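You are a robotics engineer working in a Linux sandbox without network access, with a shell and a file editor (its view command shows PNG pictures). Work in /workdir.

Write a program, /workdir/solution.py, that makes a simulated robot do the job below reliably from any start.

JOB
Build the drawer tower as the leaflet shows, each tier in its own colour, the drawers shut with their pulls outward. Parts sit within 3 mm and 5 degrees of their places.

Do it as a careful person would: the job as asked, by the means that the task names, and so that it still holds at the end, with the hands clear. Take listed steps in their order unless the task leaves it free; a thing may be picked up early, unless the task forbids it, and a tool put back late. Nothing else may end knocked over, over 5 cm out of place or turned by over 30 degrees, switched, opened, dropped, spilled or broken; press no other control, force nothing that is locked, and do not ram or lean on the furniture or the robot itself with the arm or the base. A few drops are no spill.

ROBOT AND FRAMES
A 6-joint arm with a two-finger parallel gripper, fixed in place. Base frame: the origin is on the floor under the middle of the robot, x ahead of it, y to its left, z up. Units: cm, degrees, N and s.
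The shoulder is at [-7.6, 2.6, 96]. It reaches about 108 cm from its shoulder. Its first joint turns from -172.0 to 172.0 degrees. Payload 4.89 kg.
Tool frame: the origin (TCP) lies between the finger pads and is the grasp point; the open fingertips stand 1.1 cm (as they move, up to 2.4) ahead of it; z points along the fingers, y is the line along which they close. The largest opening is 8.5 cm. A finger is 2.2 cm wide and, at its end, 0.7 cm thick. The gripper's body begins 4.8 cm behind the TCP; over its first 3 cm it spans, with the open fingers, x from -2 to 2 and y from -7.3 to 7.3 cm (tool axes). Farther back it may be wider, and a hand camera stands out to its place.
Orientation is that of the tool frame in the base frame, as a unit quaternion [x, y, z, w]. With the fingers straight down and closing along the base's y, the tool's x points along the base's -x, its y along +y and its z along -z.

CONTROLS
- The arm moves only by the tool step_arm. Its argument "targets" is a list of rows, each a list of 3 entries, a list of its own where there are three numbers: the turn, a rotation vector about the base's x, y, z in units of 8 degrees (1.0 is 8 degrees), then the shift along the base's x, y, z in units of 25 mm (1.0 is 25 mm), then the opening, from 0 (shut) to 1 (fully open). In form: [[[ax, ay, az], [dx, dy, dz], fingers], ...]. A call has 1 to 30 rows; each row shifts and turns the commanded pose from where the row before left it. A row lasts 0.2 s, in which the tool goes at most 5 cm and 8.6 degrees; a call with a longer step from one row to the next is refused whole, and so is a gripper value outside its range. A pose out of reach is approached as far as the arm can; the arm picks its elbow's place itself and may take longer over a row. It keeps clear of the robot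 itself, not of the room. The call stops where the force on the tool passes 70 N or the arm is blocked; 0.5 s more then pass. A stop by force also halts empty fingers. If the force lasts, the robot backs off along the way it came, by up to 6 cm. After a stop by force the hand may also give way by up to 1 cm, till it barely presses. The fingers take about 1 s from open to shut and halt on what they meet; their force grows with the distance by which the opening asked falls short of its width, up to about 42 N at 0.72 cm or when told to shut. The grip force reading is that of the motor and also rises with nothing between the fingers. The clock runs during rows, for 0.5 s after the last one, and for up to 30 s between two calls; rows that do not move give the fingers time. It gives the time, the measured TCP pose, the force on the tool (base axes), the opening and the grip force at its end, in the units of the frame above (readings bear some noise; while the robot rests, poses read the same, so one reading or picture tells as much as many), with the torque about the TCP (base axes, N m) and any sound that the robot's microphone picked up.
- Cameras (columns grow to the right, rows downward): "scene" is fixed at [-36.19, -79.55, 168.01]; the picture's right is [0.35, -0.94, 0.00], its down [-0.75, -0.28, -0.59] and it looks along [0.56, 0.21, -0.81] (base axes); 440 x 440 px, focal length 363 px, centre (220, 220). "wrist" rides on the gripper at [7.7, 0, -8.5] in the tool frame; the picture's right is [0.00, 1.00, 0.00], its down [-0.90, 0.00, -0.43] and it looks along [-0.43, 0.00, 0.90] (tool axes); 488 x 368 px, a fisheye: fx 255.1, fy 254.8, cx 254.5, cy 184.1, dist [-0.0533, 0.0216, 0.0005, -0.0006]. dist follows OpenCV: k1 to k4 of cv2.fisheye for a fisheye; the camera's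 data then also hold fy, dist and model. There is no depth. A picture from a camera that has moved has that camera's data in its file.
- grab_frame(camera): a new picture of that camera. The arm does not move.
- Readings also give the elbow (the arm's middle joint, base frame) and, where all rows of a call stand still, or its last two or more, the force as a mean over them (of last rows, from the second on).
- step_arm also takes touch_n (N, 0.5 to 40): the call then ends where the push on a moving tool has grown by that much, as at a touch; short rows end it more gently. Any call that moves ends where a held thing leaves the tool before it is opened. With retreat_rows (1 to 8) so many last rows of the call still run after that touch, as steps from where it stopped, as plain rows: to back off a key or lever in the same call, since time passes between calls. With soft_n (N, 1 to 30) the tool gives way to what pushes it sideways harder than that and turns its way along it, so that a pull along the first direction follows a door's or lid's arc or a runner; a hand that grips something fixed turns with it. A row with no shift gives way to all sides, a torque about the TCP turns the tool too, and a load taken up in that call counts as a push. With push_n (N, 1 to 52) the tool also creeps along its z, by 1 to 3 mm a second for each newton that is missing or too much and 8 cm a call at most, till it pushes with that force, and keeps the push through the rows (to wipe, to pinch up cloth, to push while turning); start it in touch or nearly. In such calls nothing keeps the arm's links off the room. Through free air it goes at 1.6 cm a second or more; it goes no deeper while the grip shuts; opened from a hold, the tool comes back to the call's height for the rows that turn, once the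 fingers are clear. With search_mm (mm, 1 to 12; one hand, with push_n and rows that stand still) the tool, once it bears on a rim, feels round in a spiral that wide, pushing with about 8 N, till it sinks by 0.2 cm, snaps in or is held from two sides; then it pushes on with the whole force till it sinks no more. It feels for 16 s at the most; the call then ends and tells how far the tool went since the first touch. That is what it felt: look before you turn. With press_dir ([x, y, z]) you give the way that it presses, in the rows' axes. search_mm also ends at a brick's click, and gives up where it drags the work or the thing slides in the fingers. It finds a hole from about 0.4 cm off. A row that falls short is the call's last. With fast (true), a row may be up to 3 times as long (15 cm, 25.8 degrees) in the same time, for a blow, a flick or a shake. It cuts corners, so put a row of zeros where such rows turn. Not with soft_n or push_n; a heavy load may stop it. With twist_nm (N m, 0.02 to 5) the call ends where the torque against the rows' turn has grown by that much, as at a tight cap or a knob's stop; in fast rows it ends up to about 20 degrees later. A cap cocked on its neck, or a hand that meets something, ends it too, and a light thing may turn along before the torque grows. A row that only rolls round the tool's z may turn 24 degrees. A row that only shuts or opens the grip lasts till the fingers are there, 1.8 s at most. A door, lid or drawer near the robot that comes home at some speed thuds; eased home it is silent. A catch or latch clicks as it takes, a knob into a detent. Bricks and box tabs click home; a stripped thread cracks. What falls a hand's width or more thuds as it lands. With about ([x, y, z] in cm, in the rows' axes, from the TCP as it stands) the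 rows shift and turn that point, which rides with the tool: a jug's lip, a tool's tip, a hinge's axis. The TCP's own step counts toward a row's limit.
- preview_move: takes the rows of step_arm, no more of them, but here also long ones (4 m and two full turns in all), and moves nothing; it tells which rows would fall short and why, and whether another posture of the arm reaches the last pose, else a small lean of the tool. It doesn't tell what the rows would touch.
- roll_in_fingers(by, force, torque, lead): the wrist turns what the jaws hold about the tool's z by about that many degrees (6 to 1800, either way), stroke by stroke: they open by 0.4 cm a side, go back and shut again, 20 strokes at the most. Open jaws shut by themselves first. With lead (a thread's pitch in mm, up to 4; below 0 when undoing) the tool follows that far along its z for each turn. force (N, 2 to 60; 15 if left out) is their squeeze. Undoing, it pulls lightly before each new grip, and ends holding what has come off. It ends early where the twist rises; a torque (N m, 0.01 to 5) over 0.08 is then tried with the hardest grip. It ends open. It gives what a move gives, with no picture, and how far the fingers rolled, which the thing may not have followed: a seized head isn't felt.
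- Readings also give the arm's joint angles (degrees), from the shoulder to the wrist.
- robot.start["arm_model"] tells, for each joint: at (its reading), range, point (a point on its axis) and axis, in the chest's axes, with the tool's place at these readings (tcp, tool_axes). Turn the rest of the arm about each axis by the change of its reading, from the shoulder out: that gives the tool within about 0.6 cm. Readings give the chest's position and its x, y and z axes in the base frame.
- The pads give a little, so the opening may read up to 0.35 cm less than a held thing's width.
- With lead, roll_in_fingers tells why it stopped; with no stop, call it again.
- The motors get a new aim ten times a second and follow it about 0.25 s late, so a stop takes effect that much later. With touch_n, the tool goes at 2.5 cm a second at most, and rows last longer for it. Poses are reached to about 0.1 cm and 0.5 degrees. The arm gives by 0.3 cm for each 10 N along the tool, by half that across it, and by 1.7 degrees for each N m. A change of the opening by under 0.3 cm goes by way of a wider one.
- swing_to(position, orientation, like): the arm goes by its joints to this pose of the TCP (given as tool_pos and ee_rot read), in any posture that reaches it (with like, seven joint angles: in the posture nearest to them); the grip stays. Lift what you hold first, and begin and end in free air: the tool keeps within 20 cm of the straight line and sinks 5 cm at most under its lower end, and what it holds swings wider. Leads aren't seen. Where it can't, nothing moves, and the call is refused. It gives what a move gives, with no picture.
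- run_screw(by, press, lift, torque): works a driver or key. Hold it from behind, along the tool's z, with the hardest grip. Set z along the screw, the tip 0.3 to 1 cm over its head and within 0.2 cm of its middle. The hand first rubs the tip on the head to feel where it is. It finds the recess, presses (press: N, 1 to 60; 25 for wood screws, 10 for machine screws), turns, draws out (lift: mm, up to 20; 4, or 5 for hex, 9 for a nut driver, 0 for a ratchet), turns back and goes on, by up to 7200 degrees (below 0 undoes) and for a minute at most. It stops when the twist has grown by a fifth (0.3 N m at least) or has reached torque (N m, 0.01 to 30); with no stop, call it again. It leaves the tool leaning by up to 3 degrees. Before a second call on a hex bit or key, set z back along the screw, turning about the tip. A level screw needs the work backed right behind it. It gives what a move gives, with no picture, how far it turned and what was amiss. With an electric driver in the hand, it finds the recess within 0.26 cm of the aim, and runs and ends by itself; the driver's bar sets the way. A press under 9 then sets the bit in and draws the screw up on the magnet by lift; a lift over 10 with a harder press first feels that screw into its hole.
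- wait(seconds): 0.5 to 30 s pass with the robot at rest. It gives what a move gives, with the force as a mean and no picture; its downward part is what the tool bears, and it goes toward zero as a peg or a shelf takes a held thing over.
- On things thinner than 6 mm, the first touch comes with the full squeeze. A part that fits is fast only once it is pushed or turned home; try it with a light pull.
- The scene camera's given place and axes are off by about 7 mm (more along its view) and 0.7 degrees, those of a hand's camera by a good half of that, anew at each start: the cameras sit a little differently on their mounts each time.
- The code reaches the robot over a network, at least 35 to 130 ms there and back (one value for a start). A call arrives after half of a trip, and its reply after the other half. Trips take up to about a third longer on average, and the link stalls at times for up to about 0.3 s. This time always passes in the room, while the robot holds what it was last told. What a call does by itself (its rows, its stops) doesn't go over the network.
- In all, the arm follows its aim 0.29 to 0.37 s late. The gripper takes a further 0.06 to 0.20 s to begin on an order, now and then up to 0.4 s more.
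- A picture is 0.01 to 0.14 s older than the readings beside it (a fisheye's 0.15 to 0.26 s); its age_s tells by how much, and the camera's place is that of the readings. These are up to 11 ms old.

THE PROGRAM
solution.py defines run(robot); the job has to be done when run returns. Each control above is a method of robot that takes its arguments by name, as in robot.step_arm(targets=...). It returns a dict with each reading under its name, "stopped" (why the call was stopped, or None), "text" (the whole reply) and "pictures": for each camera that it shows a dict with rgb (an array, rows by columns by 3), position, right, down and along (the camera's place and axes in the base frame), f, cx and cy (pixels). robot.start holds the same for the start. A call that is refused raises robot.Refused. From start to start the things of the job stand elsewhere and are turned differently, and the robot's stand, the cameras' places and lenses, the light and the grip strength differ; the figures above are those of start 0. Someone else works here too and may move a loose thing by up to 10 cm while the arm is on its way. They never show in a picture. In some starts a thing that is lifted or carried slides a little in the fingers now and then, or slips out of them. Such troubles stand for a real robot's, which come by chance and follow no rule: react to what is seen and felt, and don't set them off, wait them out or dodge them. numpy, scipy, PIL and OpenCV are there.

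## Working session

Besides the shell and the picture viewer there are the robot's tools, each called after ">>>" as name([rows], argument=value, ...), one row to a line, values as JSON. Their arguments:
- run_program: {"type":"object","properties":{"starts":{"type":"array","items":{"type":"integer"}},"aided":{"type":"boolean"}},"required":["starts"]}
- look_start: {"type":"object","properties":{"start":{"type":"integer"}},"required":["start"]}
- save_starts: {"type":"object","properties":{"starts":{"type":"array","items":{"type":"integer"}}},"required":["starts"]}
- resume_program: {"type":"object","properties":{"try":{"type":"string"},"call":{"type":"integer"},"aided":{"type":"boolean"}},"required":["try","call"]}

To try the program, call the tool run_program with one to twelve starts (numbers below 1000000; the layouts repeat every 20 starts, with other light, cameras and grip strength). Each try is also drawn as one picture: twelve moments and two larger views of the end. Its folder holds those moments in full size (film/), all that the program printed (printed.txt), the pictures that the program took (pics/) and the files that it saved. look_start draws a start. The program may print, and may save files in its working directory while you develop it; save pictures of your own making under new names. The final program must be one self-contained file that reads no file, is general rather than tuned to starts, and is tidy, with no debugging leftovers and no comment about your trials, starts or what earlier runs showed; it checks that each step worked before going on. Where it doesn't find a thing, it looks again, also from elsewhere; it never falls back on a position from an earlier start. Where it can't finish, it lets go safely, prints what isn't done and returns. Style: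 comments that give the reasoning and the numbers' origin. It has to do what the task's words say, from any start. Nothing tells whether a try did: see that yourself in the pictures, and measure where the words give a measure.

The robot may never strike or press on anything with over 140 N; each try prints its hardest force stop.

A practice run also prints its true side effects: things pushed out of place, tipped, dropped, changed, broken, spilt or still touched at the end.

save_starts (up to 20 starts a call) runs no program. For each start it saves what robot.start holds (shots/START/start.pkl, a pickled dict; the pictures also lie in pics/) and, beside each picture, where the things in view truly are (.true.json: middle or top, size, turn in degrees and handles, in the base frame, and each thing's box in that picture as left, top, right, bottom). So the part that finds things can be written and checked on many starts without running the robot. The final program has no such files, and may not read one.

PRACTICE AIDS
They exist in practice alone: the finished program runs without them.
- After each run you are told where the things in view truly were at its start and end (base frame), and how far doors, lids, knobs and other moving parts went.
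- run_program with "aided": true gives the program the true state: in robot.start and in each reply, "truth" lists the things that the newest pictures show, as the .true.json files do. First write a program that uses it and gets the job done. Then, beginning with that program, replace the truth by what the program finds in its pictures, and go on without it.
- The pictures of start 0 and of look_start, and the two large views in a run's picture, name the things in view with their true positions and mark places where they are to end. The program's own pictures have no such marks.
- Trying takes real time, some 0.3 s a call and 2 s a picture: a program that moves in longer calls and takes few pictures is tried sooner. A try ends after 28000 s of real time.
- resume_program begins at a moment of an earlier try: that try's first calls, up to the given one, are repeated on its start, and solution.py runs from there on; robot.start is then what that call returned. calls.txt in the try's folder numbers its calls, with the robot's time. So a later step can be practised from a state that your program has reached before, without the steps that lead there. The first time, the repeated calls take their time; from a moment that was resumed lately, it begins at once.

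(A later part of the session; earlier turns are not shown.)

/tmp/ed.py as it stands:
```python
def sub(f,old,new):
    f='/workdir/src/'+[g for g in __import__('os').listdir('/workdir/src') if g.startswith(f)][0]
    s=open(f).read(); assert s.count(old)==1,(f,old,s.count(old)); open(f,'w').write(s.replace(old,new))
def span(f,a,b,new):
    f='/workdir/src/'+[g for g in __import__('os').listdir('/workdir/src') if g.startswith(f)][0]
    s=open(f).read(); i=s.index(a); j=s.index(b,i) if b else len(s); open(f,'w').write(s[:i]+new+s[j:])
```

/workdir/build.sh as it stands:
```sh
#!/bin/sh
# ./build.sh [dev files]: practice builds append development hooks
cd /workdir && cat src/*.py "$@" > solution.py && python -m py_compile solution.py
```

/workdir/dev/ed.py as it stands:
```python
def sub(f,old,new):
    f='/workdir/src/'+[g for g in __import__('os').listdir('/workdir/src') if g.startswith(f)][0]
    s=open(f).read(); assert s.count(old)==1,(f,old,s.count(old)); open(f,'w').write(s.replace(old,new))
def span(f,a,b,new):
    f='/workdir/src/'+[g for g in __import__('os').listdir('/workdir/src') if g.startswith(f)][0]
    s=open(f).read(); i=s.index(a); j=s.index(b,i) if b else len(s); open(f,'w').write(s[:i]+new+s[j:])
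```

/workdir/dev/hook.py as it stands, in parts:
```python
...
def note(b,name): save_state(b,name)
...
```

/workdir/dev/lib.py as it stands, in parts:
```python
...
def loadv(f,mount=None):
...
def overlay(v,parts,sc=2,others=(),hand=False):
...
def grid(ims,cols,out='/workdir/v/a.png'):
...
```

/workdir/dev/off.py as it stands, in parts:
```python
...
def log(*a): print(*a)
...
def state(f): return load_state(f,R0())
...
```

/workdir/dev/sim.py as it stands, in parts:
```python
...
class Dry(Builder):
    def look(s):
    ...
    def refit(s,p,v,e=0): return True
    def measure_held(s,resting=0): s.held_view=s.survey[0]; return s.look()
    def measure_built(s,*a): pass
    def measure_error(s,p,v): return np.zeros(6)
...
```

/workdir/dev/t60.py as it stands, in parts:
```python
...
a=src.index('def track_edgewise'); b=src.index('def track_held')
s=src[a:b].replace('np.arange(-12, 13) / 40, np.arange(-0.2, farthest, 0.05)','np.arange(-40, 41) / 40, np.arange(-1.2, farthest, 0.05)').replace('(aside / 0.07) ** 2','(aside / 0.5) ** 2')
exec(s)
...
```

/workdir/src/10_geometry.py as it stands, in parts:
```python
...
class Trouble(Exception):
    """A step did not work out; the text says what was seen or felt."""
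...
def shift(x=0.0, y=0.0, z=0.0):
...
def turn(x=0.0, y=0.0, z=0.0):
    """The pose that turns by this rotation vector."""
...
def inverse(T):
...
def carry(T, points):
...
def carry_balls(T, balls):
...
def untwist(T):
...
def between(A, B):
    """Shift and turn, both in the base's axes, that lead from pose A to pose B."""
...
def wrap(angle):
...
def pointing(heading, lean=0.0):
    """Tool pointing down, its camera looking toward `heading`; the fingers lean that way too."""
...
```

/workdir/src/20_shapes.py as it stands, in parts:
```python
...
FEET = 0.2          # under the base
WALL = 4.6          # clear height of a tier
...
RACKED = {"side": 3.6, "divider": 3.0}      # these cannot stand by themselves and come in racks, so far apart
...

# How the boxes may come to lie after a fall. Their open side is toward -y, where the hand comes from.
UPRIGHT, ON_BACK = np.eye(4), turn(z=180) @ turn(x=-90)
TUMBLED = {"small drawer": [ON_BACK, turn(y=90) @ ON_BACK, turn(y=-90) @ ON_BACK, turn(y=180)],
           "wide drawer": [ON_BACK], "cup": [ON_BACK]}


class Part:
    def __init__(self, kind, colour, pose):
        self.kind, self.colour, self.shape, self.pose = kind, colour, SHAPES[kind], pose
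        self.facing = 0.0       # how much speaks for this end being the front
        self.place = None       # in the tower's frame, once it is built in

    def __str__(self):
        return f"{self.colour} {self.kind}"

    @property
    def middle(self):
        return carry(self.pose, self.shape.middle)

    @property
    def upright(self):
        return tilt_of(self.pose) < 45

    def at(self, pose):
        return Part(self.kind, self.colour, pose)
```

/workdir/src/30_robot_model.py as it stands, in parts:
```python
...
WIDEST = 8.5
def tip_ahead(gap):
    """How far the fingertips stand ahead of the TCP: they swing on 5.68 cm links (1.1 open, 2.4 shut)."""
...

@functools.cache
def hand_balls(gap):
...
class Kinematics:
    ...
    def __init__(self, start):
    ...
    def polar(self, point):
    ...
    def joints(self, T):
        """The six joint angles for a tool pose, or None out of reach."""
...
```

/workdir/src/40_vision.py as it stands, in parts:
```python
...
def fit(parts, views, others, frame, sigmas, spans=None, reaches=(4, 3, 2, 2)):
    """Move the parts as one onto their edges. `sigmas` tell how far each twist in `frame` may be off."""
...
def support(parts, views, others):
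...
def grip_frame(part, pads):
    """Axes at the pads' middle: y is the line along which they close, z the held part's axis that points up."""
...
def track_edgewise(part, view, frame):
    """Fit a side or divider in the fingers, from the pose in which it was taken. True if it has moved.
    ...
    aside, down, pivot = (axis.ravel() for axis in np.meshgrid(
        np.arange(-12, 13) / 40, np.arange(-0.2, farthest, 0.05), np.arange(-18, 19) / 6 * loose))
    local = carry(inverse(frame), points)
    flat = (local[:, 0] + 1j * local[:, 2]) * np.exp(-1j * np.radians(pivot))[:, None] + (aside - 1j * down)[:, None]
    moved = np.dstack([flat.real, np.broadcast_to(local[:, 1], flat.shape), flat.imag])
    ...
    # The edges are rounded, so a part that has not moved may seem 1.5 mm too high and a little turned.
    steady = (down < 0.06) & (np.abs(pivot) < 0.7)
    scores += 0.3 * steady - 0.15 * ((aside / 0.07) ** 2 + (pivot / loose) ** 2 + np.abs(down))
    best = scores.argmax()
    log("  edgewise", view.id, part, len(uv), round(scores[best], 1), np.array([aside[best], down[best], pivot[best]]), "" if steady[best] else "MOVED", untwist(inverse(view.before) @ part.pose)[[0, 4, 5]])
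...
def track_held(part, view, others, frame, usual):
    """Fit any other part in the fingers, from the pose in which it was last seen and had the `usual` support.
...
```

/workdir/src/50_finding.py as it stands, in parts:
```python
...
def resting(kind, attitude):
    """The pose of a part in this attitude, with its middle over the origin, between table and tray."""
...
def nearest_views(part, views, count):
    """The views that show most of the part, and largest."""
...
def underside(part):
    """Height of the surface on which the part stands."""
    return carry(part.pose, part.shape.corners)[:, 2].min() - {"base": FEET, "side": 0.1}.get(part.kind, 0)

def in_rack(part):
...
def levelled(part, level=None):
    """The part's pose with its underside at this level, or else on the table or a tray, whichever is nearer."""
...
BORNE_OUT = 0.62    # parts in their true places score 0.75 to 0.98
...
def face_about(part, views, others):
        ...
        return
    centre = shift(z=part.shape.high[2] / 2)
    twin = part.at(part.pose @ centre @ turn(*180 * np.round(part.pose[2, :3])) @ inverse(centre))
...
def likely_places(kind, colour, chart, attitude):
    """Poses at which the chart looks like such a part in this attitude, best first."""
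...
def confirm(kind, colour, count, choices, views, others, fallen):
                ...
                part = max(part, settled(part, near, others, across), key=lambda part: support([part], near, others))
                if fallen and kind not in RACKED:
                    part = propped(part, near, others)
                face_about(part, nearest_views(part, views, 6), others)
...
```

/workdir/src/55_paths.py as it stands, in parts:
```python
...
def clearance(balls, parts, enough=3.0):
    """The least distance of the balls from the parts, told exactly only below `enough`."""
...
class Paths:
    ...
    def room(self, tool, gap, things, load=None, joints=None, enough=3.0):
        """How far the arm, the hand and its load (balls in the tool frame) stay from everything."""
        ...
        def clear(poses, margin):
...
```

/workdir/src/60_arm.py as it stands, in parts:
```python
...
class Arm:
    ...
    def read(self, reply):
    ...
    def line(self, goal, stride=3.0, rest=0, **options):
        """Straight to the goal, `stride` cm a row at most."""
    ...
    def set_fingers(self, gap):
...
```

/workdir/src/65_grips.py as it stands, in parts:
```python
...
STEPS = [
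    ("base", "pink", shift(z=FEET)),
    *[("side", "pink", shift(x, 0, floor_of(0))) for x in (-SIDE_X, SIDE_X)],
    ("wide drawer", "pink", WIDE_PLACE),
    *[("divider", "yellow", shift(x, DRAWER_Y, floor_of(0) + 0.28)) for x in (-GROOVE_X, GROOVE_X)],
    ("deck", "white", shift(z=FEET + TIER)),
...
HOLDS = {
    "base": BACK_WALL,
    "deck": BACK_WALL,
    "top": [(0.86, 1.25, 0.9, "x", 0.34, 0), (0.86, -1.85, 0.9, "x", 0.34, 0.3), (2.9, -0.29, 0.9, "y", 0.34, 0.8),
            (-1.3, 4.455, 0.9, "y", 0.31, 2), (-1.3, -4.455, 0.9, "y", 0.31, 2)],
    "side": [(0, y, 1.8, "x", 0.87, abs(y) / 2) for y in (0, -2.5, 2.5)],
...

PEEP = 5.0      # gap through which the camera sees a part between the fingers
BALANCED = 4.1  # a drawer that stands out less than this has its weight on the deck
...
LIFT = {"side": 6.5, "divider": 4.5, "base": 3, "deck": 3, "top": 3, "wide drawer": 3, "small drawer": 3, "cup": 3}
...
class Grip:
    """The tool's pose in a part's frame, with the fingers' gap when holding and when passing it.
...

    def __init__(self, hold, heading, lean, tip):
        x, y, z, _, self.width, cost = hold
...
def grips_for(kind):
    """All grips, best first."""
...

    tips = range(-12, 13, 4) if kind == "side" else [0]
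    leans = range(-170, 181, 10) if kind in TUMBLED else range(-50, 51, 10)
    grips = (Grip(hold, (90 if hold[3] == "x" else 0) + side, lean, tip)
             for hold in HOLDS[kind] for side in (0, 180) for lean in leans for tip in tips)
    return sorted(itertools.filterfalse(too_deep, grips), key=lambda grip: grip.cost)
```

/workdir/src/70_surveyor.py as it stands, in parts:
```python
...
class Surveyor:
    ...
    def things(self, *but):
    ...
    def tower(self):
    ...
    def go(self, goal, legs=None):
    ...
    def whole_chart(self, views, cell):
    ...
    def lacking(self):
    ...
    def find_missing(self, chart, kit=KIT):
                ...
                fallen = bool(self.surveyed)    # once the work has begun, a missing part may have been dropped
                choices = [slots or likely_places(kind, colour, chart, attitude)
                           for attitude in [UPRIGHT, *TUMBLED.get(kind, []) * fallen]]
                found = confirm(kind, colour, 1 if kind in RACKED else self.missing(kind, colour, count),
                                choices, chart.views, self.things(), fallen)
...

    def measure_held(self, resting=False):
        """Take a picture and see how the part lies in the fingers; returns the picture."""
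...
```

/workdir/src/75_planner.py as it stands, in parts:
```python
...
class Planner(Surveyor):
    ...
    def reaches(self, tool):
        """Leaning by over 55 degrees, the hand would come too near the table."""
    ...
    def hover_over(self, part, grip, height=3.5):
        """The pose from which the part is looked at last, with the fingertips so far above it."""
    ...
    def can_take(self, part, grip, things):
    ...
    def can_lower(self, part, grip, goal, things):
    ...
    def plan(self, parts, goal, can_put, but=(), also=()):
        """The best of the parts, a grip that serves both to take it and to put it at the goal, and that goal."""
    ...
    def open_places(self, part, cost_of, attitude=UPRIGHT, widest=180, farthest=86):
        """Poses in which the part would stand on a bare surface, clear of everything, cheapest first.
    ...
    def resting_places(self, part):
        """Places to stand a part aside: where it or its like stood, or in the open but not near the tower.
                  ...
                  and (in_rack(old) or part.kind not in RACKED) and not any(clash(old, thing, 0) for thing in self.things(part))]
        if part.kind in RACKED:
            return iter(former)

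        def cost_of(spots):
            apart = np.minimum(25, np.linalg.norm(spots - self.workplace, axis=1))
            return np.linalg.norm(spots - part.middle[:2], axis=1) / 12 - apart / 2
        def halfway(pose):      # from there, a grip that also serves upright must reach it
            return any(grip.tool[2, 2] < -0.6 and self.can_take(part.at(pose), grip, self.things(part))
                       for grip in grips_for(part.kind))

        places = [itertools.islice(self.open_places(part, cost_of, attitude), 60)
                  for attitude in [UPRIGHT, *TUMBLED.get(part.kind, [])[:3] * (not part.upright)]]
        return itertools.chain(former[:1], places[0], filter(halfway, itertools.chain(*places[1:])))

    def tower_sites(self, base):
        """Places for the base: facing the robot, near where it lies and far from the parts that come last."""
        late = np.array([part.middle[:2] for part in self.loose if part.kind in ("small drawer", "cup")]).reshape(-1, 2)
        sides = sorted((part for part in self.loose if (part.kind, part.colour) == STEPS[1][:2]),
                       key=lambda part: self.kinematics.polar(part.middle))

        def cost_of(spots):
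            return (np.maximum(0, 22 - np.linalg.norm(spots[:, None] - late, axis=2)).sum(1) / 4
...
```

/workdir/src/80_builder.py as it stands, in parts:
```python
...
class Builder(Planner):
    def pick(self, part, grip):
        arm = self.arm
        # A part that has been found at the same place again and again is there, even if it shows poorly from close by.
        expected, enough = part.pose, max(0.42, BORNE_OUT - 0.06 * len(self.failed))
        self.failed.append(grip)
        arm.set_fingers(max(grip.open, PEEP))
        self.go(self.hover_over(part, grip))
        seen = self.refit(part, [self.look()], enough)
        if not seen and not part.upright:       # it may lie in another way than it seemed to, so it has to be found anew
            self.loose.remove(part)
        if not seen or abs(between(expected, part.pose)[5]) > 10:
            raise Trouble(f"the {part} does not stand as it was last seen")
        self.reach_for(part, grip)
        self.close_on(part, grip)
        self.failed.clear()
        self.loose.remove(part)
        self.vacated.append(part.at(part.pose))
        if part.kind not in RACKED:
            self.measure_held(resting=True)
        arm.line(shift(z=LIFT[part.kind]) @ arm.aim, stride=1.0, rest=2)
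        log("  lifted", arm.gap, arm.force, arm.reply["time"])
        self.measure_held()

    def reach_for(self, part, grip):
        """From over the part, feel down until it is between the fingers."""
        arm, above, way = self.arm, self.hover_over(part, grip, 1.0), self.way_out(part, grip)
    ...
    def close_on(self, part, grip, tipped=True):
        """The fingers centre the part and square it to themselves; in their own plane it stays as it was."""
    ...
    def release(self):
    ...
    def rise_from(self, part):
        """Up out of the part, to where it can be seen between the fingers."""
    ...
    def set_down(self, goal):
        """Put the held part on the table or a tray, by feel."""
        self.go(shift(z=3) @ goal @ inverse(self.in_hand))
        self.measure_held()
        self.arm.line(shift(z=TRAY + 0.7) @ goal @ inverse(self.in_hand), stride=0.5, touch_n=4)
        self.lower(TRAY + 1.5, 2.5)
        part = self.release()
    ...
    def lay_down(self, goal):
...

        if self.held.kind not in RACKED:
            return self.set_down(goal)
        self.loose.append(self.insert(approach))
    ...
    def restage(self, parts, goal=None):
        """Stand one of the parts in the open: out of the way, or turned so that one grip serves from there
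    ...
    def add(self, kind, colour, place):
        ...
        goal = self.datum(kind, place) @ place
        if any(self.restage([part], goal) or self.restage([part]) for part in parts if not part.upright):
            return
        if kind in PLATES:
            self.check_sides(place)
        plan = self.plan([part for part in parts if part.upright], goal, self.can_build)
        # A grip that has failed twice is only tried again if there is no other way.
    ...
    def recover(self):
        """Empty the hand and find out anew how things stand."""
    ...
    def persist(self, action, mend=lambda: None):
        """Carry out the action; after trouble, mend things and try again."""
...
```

```bash
cd /workdir; cat > /tmp/e.py <<'E'
exec(open('dev/ed.py').read())
# wide edgewise search
sub('40',"np.arange(-12, 13) / 40, np.arange(-0.2","np.arange(-36, 37) / 40, np.arange(-0.2")
sub('40',"""    steady = (down < 0.06) & (np.abs(pivot) < 0.7)
    scores += 0.3 * steady - 0.15 * ((aside / 0.07) ** 2 + (pivot / loose) ** 2 + np.abs(down))
""","""    steady = (down < 0.06) & (np.abs(pivot) < 0.7) & (np.abs(aside) < 0.3)
    # It seldom moves along its length, so that has to be borne out by two more edges.
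    scores += 0.3 * steady - 0.15 * (np.minimum(10, (aside / 0.07) ** 2) + (pivot / loose) ** 2 + np.abs(down))
""")
# flat sides
sub('20','''           "wide drawer": [ON_BACK], "cup": [ON_BACK]}
''','''           "wide drawer": [ON_BACK], "cup": [ON_BACK],
           "side": [turn(x=90), turn(y=-90)]}       # on its end, and flat
''')
sub('20',"# How the boxes may come to lie after a fall. Their open side is toward -y, where the hand comes from.","# How parts may come to lie after a fall. Their upper side is toward -y, where the hand comes from.")
sub('50','''    return carry(part.pose, part.shape.corners)[:, 2].min() - {"base": FEET, "side": 0.1}.get(part.kind, 0)''',
 '''    return carry(part.pose, part.shape.corners)[:, 2].min() - {"base": FEET, "side": 0.1}.get(part.kind, 0) * part.upright''')
sub('50',"centre = shift(z=part.shape.high[2] / 2)","centre = shift(z=part.shape.middle[2])")
sub('50',"""                if fallen and kind not in RACKED:
                    part = propped""","""                if fallen and not in_rack(part):
                    part = propped""")
sub('70','''                choices = [slots or likely_places(kind, colour, chart, attitude)
                           for attitude in [UPRIGHT, *TUMBLED.get(kind, []) * fallen]]
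''','''                choices = [slots or likely_places(kind, colour, chart, UPRIGHT),
                           *(likely_places(kind, colour, chart, attitude) for attitude in TUMBLED.get(kind, []) * fallen)]
''')
span('65','''    def __init__(self, hold, heading, lean, tip):''','''@functools.cache''','''    def __init__(self, hold, heading, lean, tip=0):
        x, y, z, axis, self.width, cost = hold
        self.cost = cost + abs(lean) / 10 + abs(tip) / 2
        self.open = min(WIDEST, self.width + 1.6 + abs(tip) / 8)
        # The tips move ahead as they close, so the shut fingers decide. Leaning, one of their corners dips.
        fingers = pointing(heading, lean) @ shift(z=-tip_ahead(self.width))
        if axis == "z":
            self.tool = shift(x, y, z) @ turn(y=90) @ fingers @ shift(-1.1 * np.sign(lean))
        else:
            self.tool = shift(x, y, z + 1.1 * abs(np.sin(np.radians(lean)))) @ fingers
        self.taking = turn(y=tip) @ self.tool


''')
span('65','''    tips = range(-12''','''    return sorted(itertools''','''    tips = range(-12, 13, 4) if kind == "side" else [0]
    leans = range(-170, 181, 10) if kind in TUMBLED and kind != "side" else range(-50, 51, 10)
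    grips = [Grip(hold, (90 if hold[3] == "x" else 0) + side, lean, tip)
             for hold in HOLDS[kind] for side in (0, 180) for lean in leans for tip in tips]
    if kind == "side":
        grips += [Grip(FLAT_SIDE, heading, lean) for heading in (90, 270) for lean in (-45, -37, -53)]
''')
sub('65','''PEEP = 5.0 ''','''# A side that lies flat is pinched across its height by the fingertips' corners, which fit between its lower tabs.
# A quarter turn of the hand then stands it on its end, where the other holds can be reached.
FLAT_SIDE = (-0.3, 0, WALL / 2, "z", WALL, 0)

PEEP = 5.0 ''')
span('75','''        if part.kind in RACKED:
            return iter(former)''','''    def tower_sites''','''
        def cost_of(spots):
            apart = np.minimum(25, np.linalg.norm(spots - self.workplace, axis=1))
            return np.linalg.norm(spots - part.middle[:2], axis=1) / 12 - apart / 2

        def halfway(pose):      # from there, a grip that also serves upright must reach it
            return any(grip.tool[2, 2] < -0.6 and self.can_take(part.at(pose), grip, self.things(part))
                       for grip in grips_for(part.kind))

        if part.kind in RACKED:
            yield from former
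        else:
            yield from former[:1]
            yield from itertools.islice(self.open_places(part, cost_of), 60)
        for attitude in TUMBLED.get(part.kind, [])[:3] * (not part.upright):
            yield from filter(halfway, itertools.islice(self.open_places(part, cost_of, attitude), 60))

''')
span('70','''    def measure_held(self, resting=False):''','''    def measure_built''','''    @property
    def edgewise(self):
        """The camera looks along a side or divider that is held by its faces."""
        return self.held.kind in RACKED and self.grip.width < 1

    def measure_held(self, resting=False, enough=0.3):
        """Take a picture and see how the part lies in the fingers; returns the picture."""
        view, part, tool, others = self.look(), self.held, self.arm.pose, self.things()
        pads = tool @ shift(z=tip_ahead(self.grip.width) - 1)
        if self.edgewise:
            part.pose = tool @ self.as_taken
            self.slid = track_edgewise(part, view, grip_frame(part, pads))
        elif resting:       # not lifted yet, so it is still level
            fit([part], [view], others, grip_frame(part, pads), (0.15, 0.1, 0.05, 0.3, 0.15, 0.5), (0.3, 0.15, 0, 0, 0, 0), (3, 2, 2))
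            log("  taken", view.id, part, round(support([part], [view], others), 2), untwist(inverse(self.in_hand) @ inverse(tool) @ part.pose))
        else:
            track_held(part, view, others, grip_frame(part, pads), self.usual)
        score = support([part], [view], others)
        if score < enough:
            raise Trouble(f"the {part} is not seen in the fingers")
        self.in_hand, self.held_view, self.usual = inverse(tool) @ part.pose, view, score if resting else self.usual
        return view

''')
span('80','''        # A part that has been found at the same place''','''        arm.line(shift(z=LIFT''','''        # A part that has been found at the same place again and again is there, even if it shows poorly from close by.
        expected, enough = part.pose, max(0.42, BORNE_OUT - 0.06 * len(self.failed))
        self.failed.append(grip)
        arm.set_fingers(max(grip.open, PEEP))
        self.go(self.hover_over(part, grip))
        seen = self.refit(part, [self.look()], enough)
        if not seen and not part.upright:       # it may lie in another way than it seemed to, so it has to be found anew
            self.loose.remove(part)
        if not seen or abs(between(expected, part.pose)[5]) > 10:
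            raise Trouble(f"the {part} does not stand as it was last seen")
        self.reach_for(part, grip)
        self.close_on(part, grip)
        self.loose.remove(part)
        self.vacated.append(part.at(part.pose))
        try:
            if not self.edgewise:
                self.measure_held(resting=True, enough=enough - 0.12)
        except Trouble:     # it was moved after the last look, so it is let go where it stands
            self.loose.append(self.release())
            self.rise_from(part)
            raise
        self.failed.clear()
''')
sub('80','''        self.go(shift(z=3) @ goal @ inverse(self.in_hand))
        self.measure_held()
''','''        self.go(shift(z=3) @ goal @ inverse(self.in_hand))
        with contextlib.suppress(Trouble):      # however it has slid, it can be put down
            self.measure_held()
''')
sub('80','''        if self.held.kind not in RACKED:
            return self.set_down(goal)''','''        if not in_rack(self.held.at(goal)):
            return self.set_down(goal)''')
sub('80','''        if any(self.restage([part], goal) or self.restage([part]) for part in parts if not part.upright):
            return
''','''        boxes = [part for part in parts if not part.upright and kind != "side"]     # these are stood upright first
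        if any(self.restage([part], goal) or self.restage([part]) for part in boxes):
            return
''')
sub('80',"self.plan([part for part in parts if part.upright], goal, self.can_build)","self.plan([part for part in parts if part not in boxes], goal, self.can_build)")
E
python /tmp/e.py; cat dev/off.py; ls runs/055_start1132/*.st; grep -n "LOST" -A12 runs/055_start1132/log.txt | cut -c1-160 | head -40; cat src/30_robot_model.py | sed -n 1,50p
```

```text
# offline access to saved states
exec(open('/workdir/dev/lib.py').read())
exec(open('/workdir/dev/hook.py').read().replace('Builder.look=_l',''))
def log(*a): print(*a)
class R0:
    start=None; Refused=Exception
def state(f): return load_state(f,R0())
def topmap(b,cell=.25,z=TABLE):
    k=b.kinematics; mid=k.polar(b.leaflet.middle)[1]
    ch=Chart(b.survey,k.spot(70,mid,0),55,cell)
    size=ch.xy.shape[:2]; pts=np.c_[ch.xy.reshape(-1,2),np.full(np.prod(size),z)]
    tot=np.zeros(size+(3,)); W=np.zeros(size)
    for v,free in zip(ch.views,ch.free):
        uv,ins=v.project(pts); uv=uv.reshape(*size,2).astype(np.float32); seen=ins.reshape(size)*cv2.remap(free,uv,None,cv2.INTER_NEAREST)
        r=pts-v.camera[:3,3]; w=seen*(30*r[:,2]/(r**2).sum(1)).reshape(size)**8
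        tot+=w[...,None]*v.colours(uv); W+=w
    im=(tot/(W[...,None]+1e-12)*255).clip(0,255).astype(np.uint8)[...,::-1].copy()
    def px(p): return tuple(np.round((np.asarray(p)[:2]-ch.xy[0,0])/cell).astype(int)[::-1].tolist())
    return im,px,ch
def outline(im,px,p,col):
    c=carry(p.pose,p.shape.corners); cv2.polylines(im,[cv2.convexHull(np.array([px(q) for q in c]))],True,col,1)
runs/055_start1132/s00.st
runs/055_start1132/s01.st
runs/055_start1132/s02.st
runs/055_start1132/t010.st
runs/055_start1132/t020.st
runs/055_start1132/t021.st
runs/055_start1132/t022.st
runs/055_start1132/t023.st
runs/055_start1132/t024.st
runs/055_start1132/t025.st
runs/055_start1132/t026.st
62:  LOST [ 51.3  -44.24  89.52] 0.0 stopped in row 18: the held thing left the tool; the commanded pose is now the measured one
63-TROUBLE a part slipped out of the fingers call 65 149.1
64-  refit 21 pink base 0.9 54.0 [ 0.05  0.02  0.   -0.   -0.   -0.01]
65-  refit 23 blue top 0.97 31.4 [0.01 0.04 0.01 0.   0.   0.04]
66-  refit 22 blue deck 0.91 39.9 [ 0.32  0.02 -0.49 -0.   -0.    0.  ]
67-  refit 23 white deck 0.95 35.4 [-0.01  0.01 -0.01  0.    0.   -0.13]
68-  refit 22 pink wide drawer 0.91 16.8 [-0.01  0.04 -0.    0.   -0.   -0.01]
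69-  refit 22 blue small drawer 0.92 20.1 [-0.03  0.05  0.01  0.   -0.    0.03]
70-around [ 51.3  -44.24  77.  ] 3 lacking [('side', 'pink')]
71-  refit 27 white small drawer 0.91 17.8 [ 0.01  0.02 -0.01 -0.    0.   -0.01]
72-  refit 26 white small drawer 0.85 18.7 [ 0.27  0.03 -0.5   0.    0.   -0.14]
73-  refit 26 blue side 0.82 0.0 [-0.    0.02  0.01  0.    0.   -0.09]
74-  refit 25 blue side 0.8 0.0 [-0.04  0.06 -0.    0.    0.   -0.14]
# ---------------------------------------------------------------------------
# The robot's own shape and joints.
# ---------------------------------------------------------------------------

WIDEST = 8.5


def tip_ahead(gap):
    """How far the fingertips stand ahead of the TCP: they swing on 5.68 cm links (1.1 open, 2.4 shut)."""
    return np.sqrt(5.68 ** 2 - (gap / 2 - 0.55) ** 2) - 3.21


def finger_boxes(gap):
    """Pads, fingers and their links in the tool frame."""
    half, tip = gap / 2, tip_ahead(gap)
    boxes = [(-1.1, 1.1, half, half + 0.75, tip - 3.75, tip),
             (-0.8, 0.8, half + 0.7, half + 1.25, tip - 3.75, tip - 1.5)]
    swing = np.radians(46 * (1 - gap / WIDEST) - 7)
    crank = 3.06 + 3.17 * np.cos(swing), -8.35 + 3.17 * np.sin(swing)
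    inner, outer = (half + 0.77, tip - 4.45), (half + 2.57, tip - 5.1)
    for begin, end, width in (((1.32, -7.75), inner, 1.95), (inner, outer, 1.35), (outer, crank, 1.1)):
        boxes += [(-width, width, y - 0.55, y + 0.55, z - 0.55, z + 0.55) for y, z in np.linspace(begin, end, 6)]
    return as_corners(mirrored(boxes, 1))


def as_corners(boxes):
    return np.array(boxes, float).reshape(-1, 3, 2).transpose(0, 2, 1)


PALM = as_corners([(-2, 2, -4.2, 4.2, -9, -4.8), (-3.2, 3.2, -4.2, 4.2, -10, -7.8), (-3.9, 3.9, -4.2, 4.2, -19, -10)])
CAMERA_CASE = as_corners([(3.9, 10.8, -2.6, 2.6, -14, -7.0)])


@functools.cache
def hand_balls(gap):
    """The fingers' balls come first."""
    return np.vstack([balls_in(finger_boxes(gap), 0.55), balls_in(np.vstack([PALM, CAMERA_CASE]), 1.2)])


class Kinematics:
    """The arm with its elbow up and its wrist ahead, the posture that reaches farthest."""

    def __init__(self, start):
        model = start["arm_model"]
        point, axis = np.array(model["point"]), np.array(model["axis"])
        self.hub = point[0] + start["chest position"]

        def across(a, b):
            return length(np.cross(point[b] - point[a], axis[a]))
        self.upper, self.fore, self.wrist = across(1, 3), across(3, 4), across(6, 5)
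```

```bash
cd /workdir; grep -n "TROUBLE\|STEP\|search" runs/055_start1132/log.txt | cut -c1-120 | head -12; cat > dev/t63.py <<'E'
exec(open('dev/off.py').read())
b=state('runs/055_start1132/t020.st')
views=[loadv('runs/055_start1132/v%03d.pk'%n,b.arm.mount) for n in range(24,32)]
print(b.lacking())
t=time.time(); b.find_missing(b.whole_chart(views,.35)); print(time.time()-t,b.lacking())
p=b.loose[-1]; print(p,p.pose,p.facing)
grid([overlay(v,[p],1) for v in nearest_views(p,views,2)],2)
def log(*a): pass
goal=b.tower@STEPS[2][2]
print(b.plan([p],goal,b.can_build))
t=time.time()
for i,spot in enumerate(b.resting_places(p)):
    a=b.plan([p.at(spot)],goal,b.can_build,but=[p]); c=a and b.plan([p],spot,b.can_lower)
    print(i,untwist(spot),bool(a),bool(c),round(time.time()-t,1))
    if c: print(untwist(c[1].tool),b.kinematics.joints(p.pose@c[1].tool),b.kinematics.joints(c[2]@c[1].tool),untwist(a[1].tool)); break
    if i>12: break
E
python dev/t63.py
```

```text
7:search: lacking []
8:STEP 0 ('base', 'pink') 65.0 call 28
56:STEP 1 ('side', 'pink') 123.8 call 52
63:TROUBLE a part slipped out of the fingers call 65 149.1
97:search: lacking [('side', 'pink')]
111:STEP 2 ('side', 'pink') 267.2 call 130
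112:TROUBLE no pink side was found call 130 267.2
144:search: lacking [('side', 'pink')]
145:TROUBLE no pink side was found call 162 327.6
176:search: lacking [('side', 'pink')]
177:TROUBLE no pink side was found call 194 390.3
208:search: lacking [('side', 'pink')]
[('side', 'pink')]
  guess pink side [ 29.45 -87.41  78.58] 0 0.86 23.6
  guess pink side [ 61.24 -66.2   75.42] 90 0.97 42.5
  guess pink side [ 61.23 -66.21  75.43] 90 0.68 16.2
9.947197437286377 []
pink side [[  0.     0.54   0.84  59.32]
 [ -0.    -0.84   0.54 -67.44]
 [  1.    -0.    -0.    75.42]
 [  0.     0.     0.     1.  ]] 0.0
None
0 [ 29.51 -87.39  76.3   -0.     0.   135.  ] True False 0.0
1 [ 26.96 -84.84  76.3   -0.     0.   135.1 ] True False 0.1
2 [  45.19  -69.17   79.95   29.18 -110.69 -110.69] True False 1.6
3 [  62.2   -58.33   79.95   40.96 -101.54 -101.54] True False 1.8
4 [  41.59  -66.02   79.95   28.13 -111.42 -111.42] True False 1.9
5 [  48.05  -67.47   79.95   31.25 -109.2  -109.2 ] True False 1.9
6 [  59.71  -60.63   79.95   39.1  -103.1  -103.1 ] True False 2.0
7 [  40.17  -63.37   79.95   28.13 -111.42 -111.42] True False 2.1
8 [  57.12  -62.83   79.95   37.2  -104.65 -104.65] True False 2.1
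9 [  45.09  -65.76   79.95   30.22 -109.95 -109.95] True False 2.2
10 [  38.75  -60.73   79.95   28.13 -111.42 -111.42] True False 2.3
11 [  60.12  -56.17   79.95   40.96 -101.54 -101.54] True False 2.4
12 [  49.99  -64.41   79.95   33.27 -107.7  -107.7 ] True False 2.4
13 [  57.72  -58.39   79.95   39.1  -103.1  -103.1 ] True False 2.5
```

```bash
cd /workdir; sed -n 50,105p src/30_robot_model.py; cat >> dev/t63.py <<'E'
spots=list(itertools.islice(b.resting_places(p),2,5))
for g in grips_for('side'):
    if g.width>1:
        T=p.pose@g.tool; th=b.things(p); hv=b.hover_over(p,g)
        print(T[:3,2],b.kinematics.joints(T),b.reaches(T) and (b.can_take(p,g,th),b.paths.room(hv,g.open,th),b.paths.room(T,g.open,th),b.paths.room(T,g.open,[p])))
        print('   ',[[(b.reaches(s@turn(z=y)@g.tool) and (b.can_lower(p,g,s@turn(z=y),th),round(b.paths.room(s@turn(z=y)@g.tool,5.6,th),2))) for y in (0,180)] for s in spots])
E
python dev/t63.py | tail -12
```

```text
        self.upper, self.fore, self.wrist = across(1, 3), across(3, 4), across(6, 5)
        self.offset = (point[5] - point[0]) @ axis[1]
        self.hand = (model["tcp"] - point[5]) @ axis[6]
        # Keep off the joints' ends, the stretched elbow and the wrist's straight positions.
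        self.limits = np.delete(np.array(model["range"]), 2, 0) + [4, -4]
        self.limits[2, 0], self.limits[4] = 10, (25, 155)
        self.limits[0, 0] = -108    # preview_move shows the arm meeting the robot's body from -109 on

    def polar(self, point):
        d = np.asarray(point)[:2] - self.hub[:2]
        return length(d), np.degrees(np.arctan2(d[1], d[0]))

    def spot(self, radius, bearing, height):
        return np.r_[self.hub[:2] + radius * turn(z=bearing)[:2, 0], height]

    def joints(self, T):
        """The six joint angles for a tool pose, or None out of reach."""
        z = T[:3, 2]
        centre = T[:3, 3] - self.hand * z - self.hub
        radius = length(centre[:2])
        if radius < 28:     # the hand would come near the robot's own column
            return None
        q1 = np.arctan2(centre[1], centre[0]) - np.arcsin(self.offset / radius)
        ahead, side = np.array([np.cos(q1), np.sin(q1), 0]), np.array([-np.sin(q1), np.cos(q1), 0])
        link = np.cross(z, side)
        link /= max(length(link), 1e-9)
        end = centre - self.wrist * link
        r, h = end @ ahead, end[2]
        bend = (r * r + h * h - self.upper ** 2 - self.fore ** 2) / (2 * self.upper * self.fore)
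        if abs(bend) > 1:
            return None
        q3 = np.arccos(bend)
        q2 = np.arctan2(r, h) - np.arctan2(self.fore * np.sin(q3), self.upper + self.fore * bend)
        q4 = q2 + q3 - np.arctan2(-link[2], link @ ahead)
        q5 = np.arccos(np.clip(z @ side, -1, 1))
        q6 = np.arctan2(link @ T[:3, 1], -link @ T[:3, 0])
        q = np.degrees([q1, q2, q3, q4, q5, q6])
        return q if (q >= self.limits[:, 0]).all() and (q <= self.limits[:, 1]).all() else None

    def frames(self, q):
        """Elbow, forearm's end, wrist's middle and tool, as poses."""
        elbow = shift(*self.hub) @ turn(z=q[0]) @ turn(y=q[1]) @ shift(z=self.upper) @ turn(y=q[2])
        end = elbow @ shift(z=self.fore) @ turn(y=-q[3])
        centre = end @ shift(self.wrist, self.offset) @ turn(x=90 - q[4]) @ turn(y=180)
        return elbow, end, centre, centre @ turn(z=q[5]) @ shift(z=self.hand)

    def tool(self, q):
        return self.frames(q)[3]

    def link_balls(self, q):
        elbow, end, centre, _ = self.frames(q)
        path = [elbow[:3, 3], end[:3, 3], carry(end, [0, self.offset, 0]), centre[:3, 3]]
        points = np.vstack([np.linspace(a, b, n) for a, b, n in zip(path, path[1:], (10, 4, 3))])
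        return np.c_[points, np.full(len(points), 6.0)]     # the joints' housings are 12 cm thick at most


[-0.33  0.51 -0.8 ] None False
    [[(False, np.float64(-1.23)), np.False_], [(True, np.float64(1.46)), np.False_], [(False, np.float64(-1.11)), np.False_]]
[ 0.33 -0.51 -0.8 ] None False
    [[np.False_, (True, np.float64(1.46))], [np.False_, (False, np.float64(-1.2))], [np.False_, (True, np.float64(1.46))]]
[-0.38  0.59 -0.71] None False
    [[(False, np.float64(-1.0)), np.False_], [(True, 3.0), np.False_], [(False, np.float64(-0.8)), np.False_]]
[ 0.38 -0.59 -0.71] None False
    [[np.False_, (True, 3.0)], [np.False_, (False, np.float64(-1.11))], [np.False_, (True, np.float64(2.11))]]
[-0.43  0.67 -0.6 ] None False
    [[(True, np.float64(0.95)), np.False_], [(True, 3.0), np.False_], [(True, np.float64(0.99)), np.False_]]
[ 0.43 -0.67 -0.6 ] None False
    [[np.False_, (True, 3.0)], [np.False_, (True, np.float64(0.94))], [np.False_, (True, np.float64(2.63))]]
```

```bash
cd /workdir; cat > /tmp/e.py <<'E'
exec(open('dev/ed.py').read())
sub('65',"for lean in (-45, -37, -53)]","for lean in (-45, -37, -53, 37)]")
E
python /tmp/e.py; ls st2 | head -30 | tr '\n' ' '; cat > dev/t64.py <<'E'
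exec(open('dev/off.py').read())
def log(*a): pass
rng=np.random.default_rng(int(sys.argv[1]))
res=[]
for n in range(int(sys.argv[1]),20,2):
    b=state('st2/%d.st'%n)
    if n<2: print(b.kinematics.limits[5])
    for trial in range(6):
        while True:
            pos=b.kinematics.spot(rng.uniform(55,95),b.ahead+rng.uniform(-35,35),0); yaw=rng.uniform(0,360)
            p=Part('side','pink',shift(*pos)@turn(z=yaw)@resting('side',TUMBLED['side'][1])); p.pose=levelled(p,0)
            if clearance(carry_balls(p.pose,p.shape.balls),b.things())>0.2: break
        ok=[g for g in grips_for('side') if g.width>1 and b.can_take(p,g,b.things())]
        reach=[g for g in grips_for('side') if g.width>1 and b.reaches(p.pose@g.tool)]
        res.append((len(ok)>0,len(reach)>0))
        if not ok: print(n,np.round(b.kinematics.polar(p.middle)),'yaw rel',round(wrap(yaw+90-b.kinematics.polar(p.middle)[1])),'reach',len(reach),'clear',round(clearance(carry_balls(p.pose,p.shape.balls),b.things()),1))
print(np.mean(res,0))
E
(python dev/t64.py 0 > /tmp/a0 & python dev/t64.py 1 > /tmp/a1; wait); cat /tmp/a0 /tmp/a1
```

```text
0.st 1.st 10.st 11.st 12.st 13.st 14.st 15.st 16.st 17.st 18.st 19.st 2.st 22.st 3.st 4.st 5.st 6.st 7.st 8.st 9.st [-171.  171.]
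4 [ 90. -12.] yaw rel 70 reach 4 clear 2.4
4 [ 87. -11.] yaw rel 97 reach 7 clear 0.8
6 [ 85. -30.] yaw rel 170 reach 1 clear 3.0
6 [ 92. -42.] yaw rel 69 reach 4 clear 0.7
8 [ 78. -71.] yaw rel 152 reach 4 clear 2.1
10 [89. 16.] yaw rel -145 reach 4 clear 3.0
12 [ 91. -48.] yaw rel -94 reach 3 clear 0.2
14 [ 94. -22.] yaw rel 98 reach 0 clear 3.0
14 [ 67. -69.] yaw rel 33 reach 8 clear 0.5
16 [ 85. -59.] yaw rel 44 reach 4 clear 1.2
16 [ 93. -91.] yaw rel -156 reach 4 clear 0.4
18 [ 85. -67.] yaw rel 151 reach 4 clear 0.5
18 [ 93. -41.] yaw rel 175 reach 1 clear 3.0
[0.78 0.98]
[-171.  171.]
1 [ 75. -28.] yaw rel 170 reach 1 clear 0.8
1 [ 88. -32.] yaw rel 0 reach 1 clear 1.2
3 [ 88. -84.] yaw rel 111 reach 4 clear 0.4
3 [ 90. -44.] yaw rel 65 reach 4 clear 1.4
5 [ 85. -57.] yaw rel -138 reach 4 clear 0.4
5 [ 91. -87.] yaw rel -74 reach 4 clear 0.4
5 [ 95. -70.] yaw rel 105 reach 0 clear 0.8
7 [ 89. -41.] yaw rel -13 reach 1 clear 2.2
7 [ 72. -44.] yaw rel -170 reach 6 clear 1.5
9 [ 94. -33.] yaw rel -115 reach 4 clear 2.0
9 [ 60. -54.] yaw rel 177 reach 7 clear 0.6
9 [ 94. -54.] yaw rel 86 reach 0 clear 1.2
11 [ 92. -48.] yaw rel -112 reach 4 clear 1.4
11 [ 83. -26.] yaw rel -115 reach 6 clear 0.7
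13 [ 61. -71.] yaw rel -47 reach 8 clear 0.3
15 [ 56. -76.] yaw rel 76 reach 6 clear 0.8
17 [ 95. -84.] yaw rel 111 reach 4 clear 0.4
19 [ 94. -42.] yaw rel 70 reach 4 clear 3.0
19 [ 91. -74.] yaw rel 159 reach 4 clear 0.3
[0.68 0.97]
```

```bash
cd /workdir; cat > dev/e51.py <<'E'
# practice only: let the pink sides fall flat, and let the recovery find them and build them in
def drop_side(b, rng):
    parts = [p for p in b.loose if (p.kind, p.colour) == ('side', 'pink') and p.upright]
    aim = b.kinematics.spot(rng.uniform(60, 85), b.ahead + rng.uniform(-30, 30), 0)[:2]
    cost = lambda spots: np.linalg.norm(spots - aim, axis=1) / 3
    for spot in itertools.islice(b.open_places(Part('base', 'pink', np.eye(4)), cost), 60):
        spot = shift(z=1.2) @ spot @ turn(z=rng.uniform(0, 180))
        plan = b.plan(parts, spot, b.can_lower)
        if plan and clearance(np.array([[*spot[:3, 3], 0]]), b.built, 14) >= 14: break
    else:
        log('TEST no way'); return
    b.pick(*plan[:2])
    b.go(shift(z=3) @ plan[2] @ inverse(b.in_hand))
    b.arm.line(shift(z=1) @ plan[2] @ turn(y=15) @ inverse(b.in_hand), stride=.5, touch_n=4)
    b.held = None; b.arm.set_fingers(8); b.arm.line(shift(z=7) @ b.arm.aim, stride=1.)
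    b.recover()
    log('TEST fallen', [(str(p), p.middle.round(1), p.pose[2, :3].round(2), round(p.facing)) for p in b.loose if not p.upright], b.lacking())

def build(b):
    b.persist(b.take_stock)
    rng = np.random.default_rng(int(abs(b.loose[0].middle[0]) * 1000))
    while len(b.built) < 1: b.persist(lambda: b.add(*STEPS[0]), b.recover)
    drop_side(b, rng); drop_side(b, rng)
    for _ in range(8):
        if len(b.built) < 3:
            log("STEP", len(b.built), b.arm.reply["time"], "call", b.robot.n); note(b, 'x%d.st' % _)
            b.persist(lambda: b.add(*STEPS[len(b.built)]), b.recover)
Builder.build = build
E
./build.sh dev/hook.py dev/e51.py
```

```text
(no output)
```

>>> run_program(starts=[1132,1131,1130])

```text
start 1132: the program ran to its end; ended at 239 s after 110 calls; force stops 0; side effects: none; picture: runs/056_start1132/film.png
truly, at the start (base frame, cm): tower base middle [46.5, -62.6, 77.8], turned -132.0 degrees; side panel middle [29.5, -87.5, 78.6], turned 135.0 degrees; side panel middle [26.9, -84.9, 78.6], turned 135.0 degrees; wide drawer middle [63.2, -43.6, 77.6], turned -50.0 degrees; divider middle [14.3, -72.3, 77.3], turned 135.0 degrees; divider middle [12.2, -70.2, 77.3], turned 135.0 degrees; deck middle [62.1, -22.0, 78.2], turned -50.0 degrees; side panel middle [24.4, -82.4, 78.6], turned 135.0 degrees; side panel middle [21.8, -79.8, 78.6], turned 135.0 degrees; small drawer middle [37.1, -77.2, 77.6], turned 135.0 degrees; small drawer middle [29.2, -70.1, 77.6], turned -125.0 degrees; deck middle [73.3, -35.1, 78.2], turned -50.0 degrees; side panel middle [19.3, -77.3, 78.6], turned 135.0 degrees; side panel middle [16.7, -74.7, 78.6], turned 135.0 degrees; small drawer middle [18.7,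 -62.4, 77.6], turned -126.0 degrees; small drawer middle [29.8, -46.3, 77.1], turned 178.0 degrees
truly, at the end (base frame, cm): tower base middle [45.8, -48.9, 77.8], turned -141.0 degrees; side panel middle [40.7, -53.0, 78.3], turned -141.0 degrees; side panel middle [50.8, -44.8, 78.3], turned -141.0 degrees; wide drawer middle [63.2, -43.6, 77.6], turned -50.0 degrees; divider middle [14.3, -72.3, 77.3], turned 135.0 degrees; divider middle [12.2, -70.2, 77.3], turned 135.0 degrees; deck middle [62.1, -22.0, 78.2], turned -50.0 degrees; side panel middle [24.4, -82.4, 78.6], turned 135.0 degrees; side panel middle [21.8, -79.8, 78.6], turned 135.0 degrees; small drawer middle [37.1, -77.2, 77.6], turned 135.0 degrees; small drawer middle [29.2, -70.1, 77.6], turned -125.0 degrees; deck middle [73.3, -35.1, 78.2], turned -50.0 degrees; side panel middle [19.3, -77.3, 78.6], turned 135.0 degrees; side panel middle [16.7, -74.7, 78.6], turned 135.0 degrees; small drawer middle [18.7, -62.4, 77.6], turned -126.0 degrees; small drawer middle [29.8, -46.3, 77.1], turned 178.0 degrees
The tower is built and its drawers are shut.

start 1131: the program ran to its end; ended at 223 s after 103 calls; force stops 0; side effects: none; picture: runs/056_start1131/film.png
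truly, at the start (base frame, cm): tower base middle [39.5, -54.1, 77.8], turned -118.0 degrees; side panel middle [21.6, -87.7, 78.6], turned 136.0 degrees; side panel middle [18.9, -85.2, 78.6], turned 136.0 degrees; wide drawer middle [29.8, -37.9, 77.1], turned -141.0 degrees; divider middle [6.0, -73.0, 77.3], turned 136.0 degrees; divider middle [3.9, -70.9, 77.3], turned 136.0 degrees; deck middle [54.9, -21.5, 78.2], turned -44.0 degrees; side panel middle [16.3, -82.8, 78.6], turned 136.0 degrees; side panel middle [13.7, -80.3, 78.6], turned 136.0 degrees; small drawer middle [28.9, -77.3, 77.6], turned 136.0 degrees; small drawer middle [22.7, -71.3, 77.6], turned 136.0 degrees; deck middle [67.4, -33.4, 78.2], turned -44.0 degrees; side panel middle [11.1, -77.8, 78.6], turned 136.0 degrees; side panel middle [8.5, -75.3, 78.6], turned 136.0 degrees; small drawer middle [21.7, -49.6, 77.1], turned 55.0 degrees; small drawer middle [10.2, -59.5, 77.6], turned 136.0 degrees
truly, at the end (base frame, cm): tower base middle [41.1, -52.3, 77.8], turned -146.0 degrees; side panel middle [35.7, -55.9, 78.3], turned -146.0 degrees; side panel middle [46.5, -48.7, 78.3], turned -146.0 degrees; wide drawer middle [29.8, -37.9, 77.1], turned -141.0 degrees; divider middle [6.0, -73.0, 77.3], turned 136.0 degrees; divider middle [3.9, -70.9, 77.3], turned 136.0 degrees; deck middle [54.9, -21.5, 78.2], turned -44.0 degrees; side panel middle [16.3, -82.8, 78.6], turned 136.0 degrees; side panel middle [13.7, -80.3, 78.6], turned 136.0 degrees; small drawer middle [28.9, -77.3, 77.6], turned 136.0 degrees; small drawer middle [22.7, -71.3, 77.6], turned 136.0 degrees; deck middle [67.4, -33.4, 78.2], turned -44.0 degrees; side panel middle [11.1, -77.8, 78.6], turned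 136.0 degrees; side panel middle [8.5, -75.3, 78.6], turned 136.0 degrees; small drawer middle [21.7, -49.6, 77.1], turned 55.0 degrees; small drawer middle [10.2, -59.5, 77.6], turned 136.0 degrees
The tower is built and its drawers are shut.

start 1130: the program ran to its end; ended at 228 s after 103 calls; force stops 0; side effects: none; picture: runs/056_start1130/film.png
truly, at the start (base frame, cm): tower base middle [64.8, -13.8, 77.8], turned 135.0 degrees; side panel middle [71.2, -50.9, 78.6], turned 173.0 degrees; side panel middle [67.6, -50.5, 78.6], turned 173.0 degrees; wide drawer middle [66.4, 9.6, 77.6], turned 3.0 degrees; divider middle [50.0, -48.4, 77.3], turned 173.0 degrees; divider middle [47.0, -48.0, 77.3], turned 173.0 degrees; deck middle [48.5, 21.7, 78.2], turned 3.0 degrees; side panel middle [64.1, -50.1, 78.6], turned 173.0 degrees; side panel middle [60.5, -49.6, 78.6], turned 173.0 degrees; small drawer middle [70.8, -38.1, 77.6], turned 173.0 degrees; small drawer middle [62.3, -37.1, 77.6], turned 173.0 degrees; deck middle [65.7, 22.7, 78.2], turned 3.0 degrees; side panel middle [56.9, -49.2, 78.6], turned 173.0 degrees; side panel middle [53.3, -48.8, 78.6], turned 173.0 degrees; small drawer middle [46.4, -16.6, 77.1], turned -41.0 degrees; small drawer middle [45.2, -35.0, 77.6], turned 173.0 degrees
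truly, at the end (base frame, cm): tower base middle [68.1, -11.1, 77.8], turned -100.0 degrees; side panel middle [67.0, -17.5, 78.3], turned -100.0 degrees; side panel middle [69.2, -4.7, 78.3], turned -100.0 degrees; wide drawer middle [66.4, 9.6, 77.6], turned 3.0 degrees; divider middle [50.0, -48.4, 77.3], turned 173.0 degrees; divider middle [47.0, -48.0, 77.3], turned 173.0 degrees; deck middle [48.5, 21.7, 78.2], turned 3.0 degrees; side panel middle [64.1, -50.1, 78.6], turned 173.0 degrees; side panel middle [60.5, -49.6, 78.6], turned 173.0 degrees; small drawer middle [70.8, -38.1, 77.6], turned 173.0 degrees; small drawer middle [62.3, -37.1, 77.6], turned 173.0 degrees; deck middle [65.7, 22.7, 78.2], turned 3.0 degrees; side panel middle [56.9, -49.2, 78.6], turned 173.0 degrees; side panel middle [53.3, -48.8, 78.6], turned 173.0 degrees; small drawer middle [46.4, -16.6, 77.1], turned -41.0 degrees; small drawer middle [45.2, -35.0, 77.6], turned 173.0 degrees
The tower is built and its drawers are shut.
```

```bash
cd /workdir; grep -h "TEST" runs/056_start*/log.txt; cat > /tmp/e.py <<'E'
s=open('dev/e51.py').read()
s=s.replace("b.open_places(Part('base', 'pink', np.eye(4)), cost), 60)","b.open_places(Part('cup', 'pink', np.eye(4)), cost, widest=0), 200)").replace("b.built, 14) >= 14","b.things(), 9) >= 9").replace("shift(z=1.2) @ spot","shift(z=1.0) @ spot")
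open('dev/e51.py','w').write(s)
E
python /tmp/e.py; cat > dev/t65.py <<'E'
exec(open('dev/off.py').read())
def log(*a): pass
for r in ('1132','1131','1130'):
    b=state('runs/056_start%s/x0.st'%r); rng=np.random.default_rng(1)
    parts = [p for p in b.loose if (p.kind, p.colour) == ('side', 'pink') and p.upright]
    aim = b.kinematics.spot(rng.uniform(60, 85), b.ahead + rng.uniform(-30, 30), 0)[:2]
    cost = lambda spots: np.linalg.norm(spots - aim, axis=1) / 3
    n=0
    for spot in itertools.islice(b.open_places(Part('cup', 'pink', np.eye(4)), cost, widest=0), 200):
        spot = shift(z=1.0) @ spot @ turn(z=rng.uniform(0, 180)); n+=1
        c=clearance(np.array([[*spot[:3, 3], 0]]), b.things(), 9)
        if c>=9 and b.plan(parts, spot, b.can_lower): print(r,n,spot[:3,3]); break
    else: print(r,'none',n)
E
python dev/t65.py
```

```text
TEST no way
TEST no way
TEST no way
TEST no way
TEST no way
TEST no way
1132 12 [ 57.72 -58.39  76.  ]
1131 none 12
1130 2 [82.12 27.63 76.  ]
```

```bash
cd /workdir; sed -i 's/b.things(), 9) >= 9/b.things(), 7) >= 7/' dev/e51.py; ./build.sh dev/hook.py dev/e51.py
```

```text
(no output)
```

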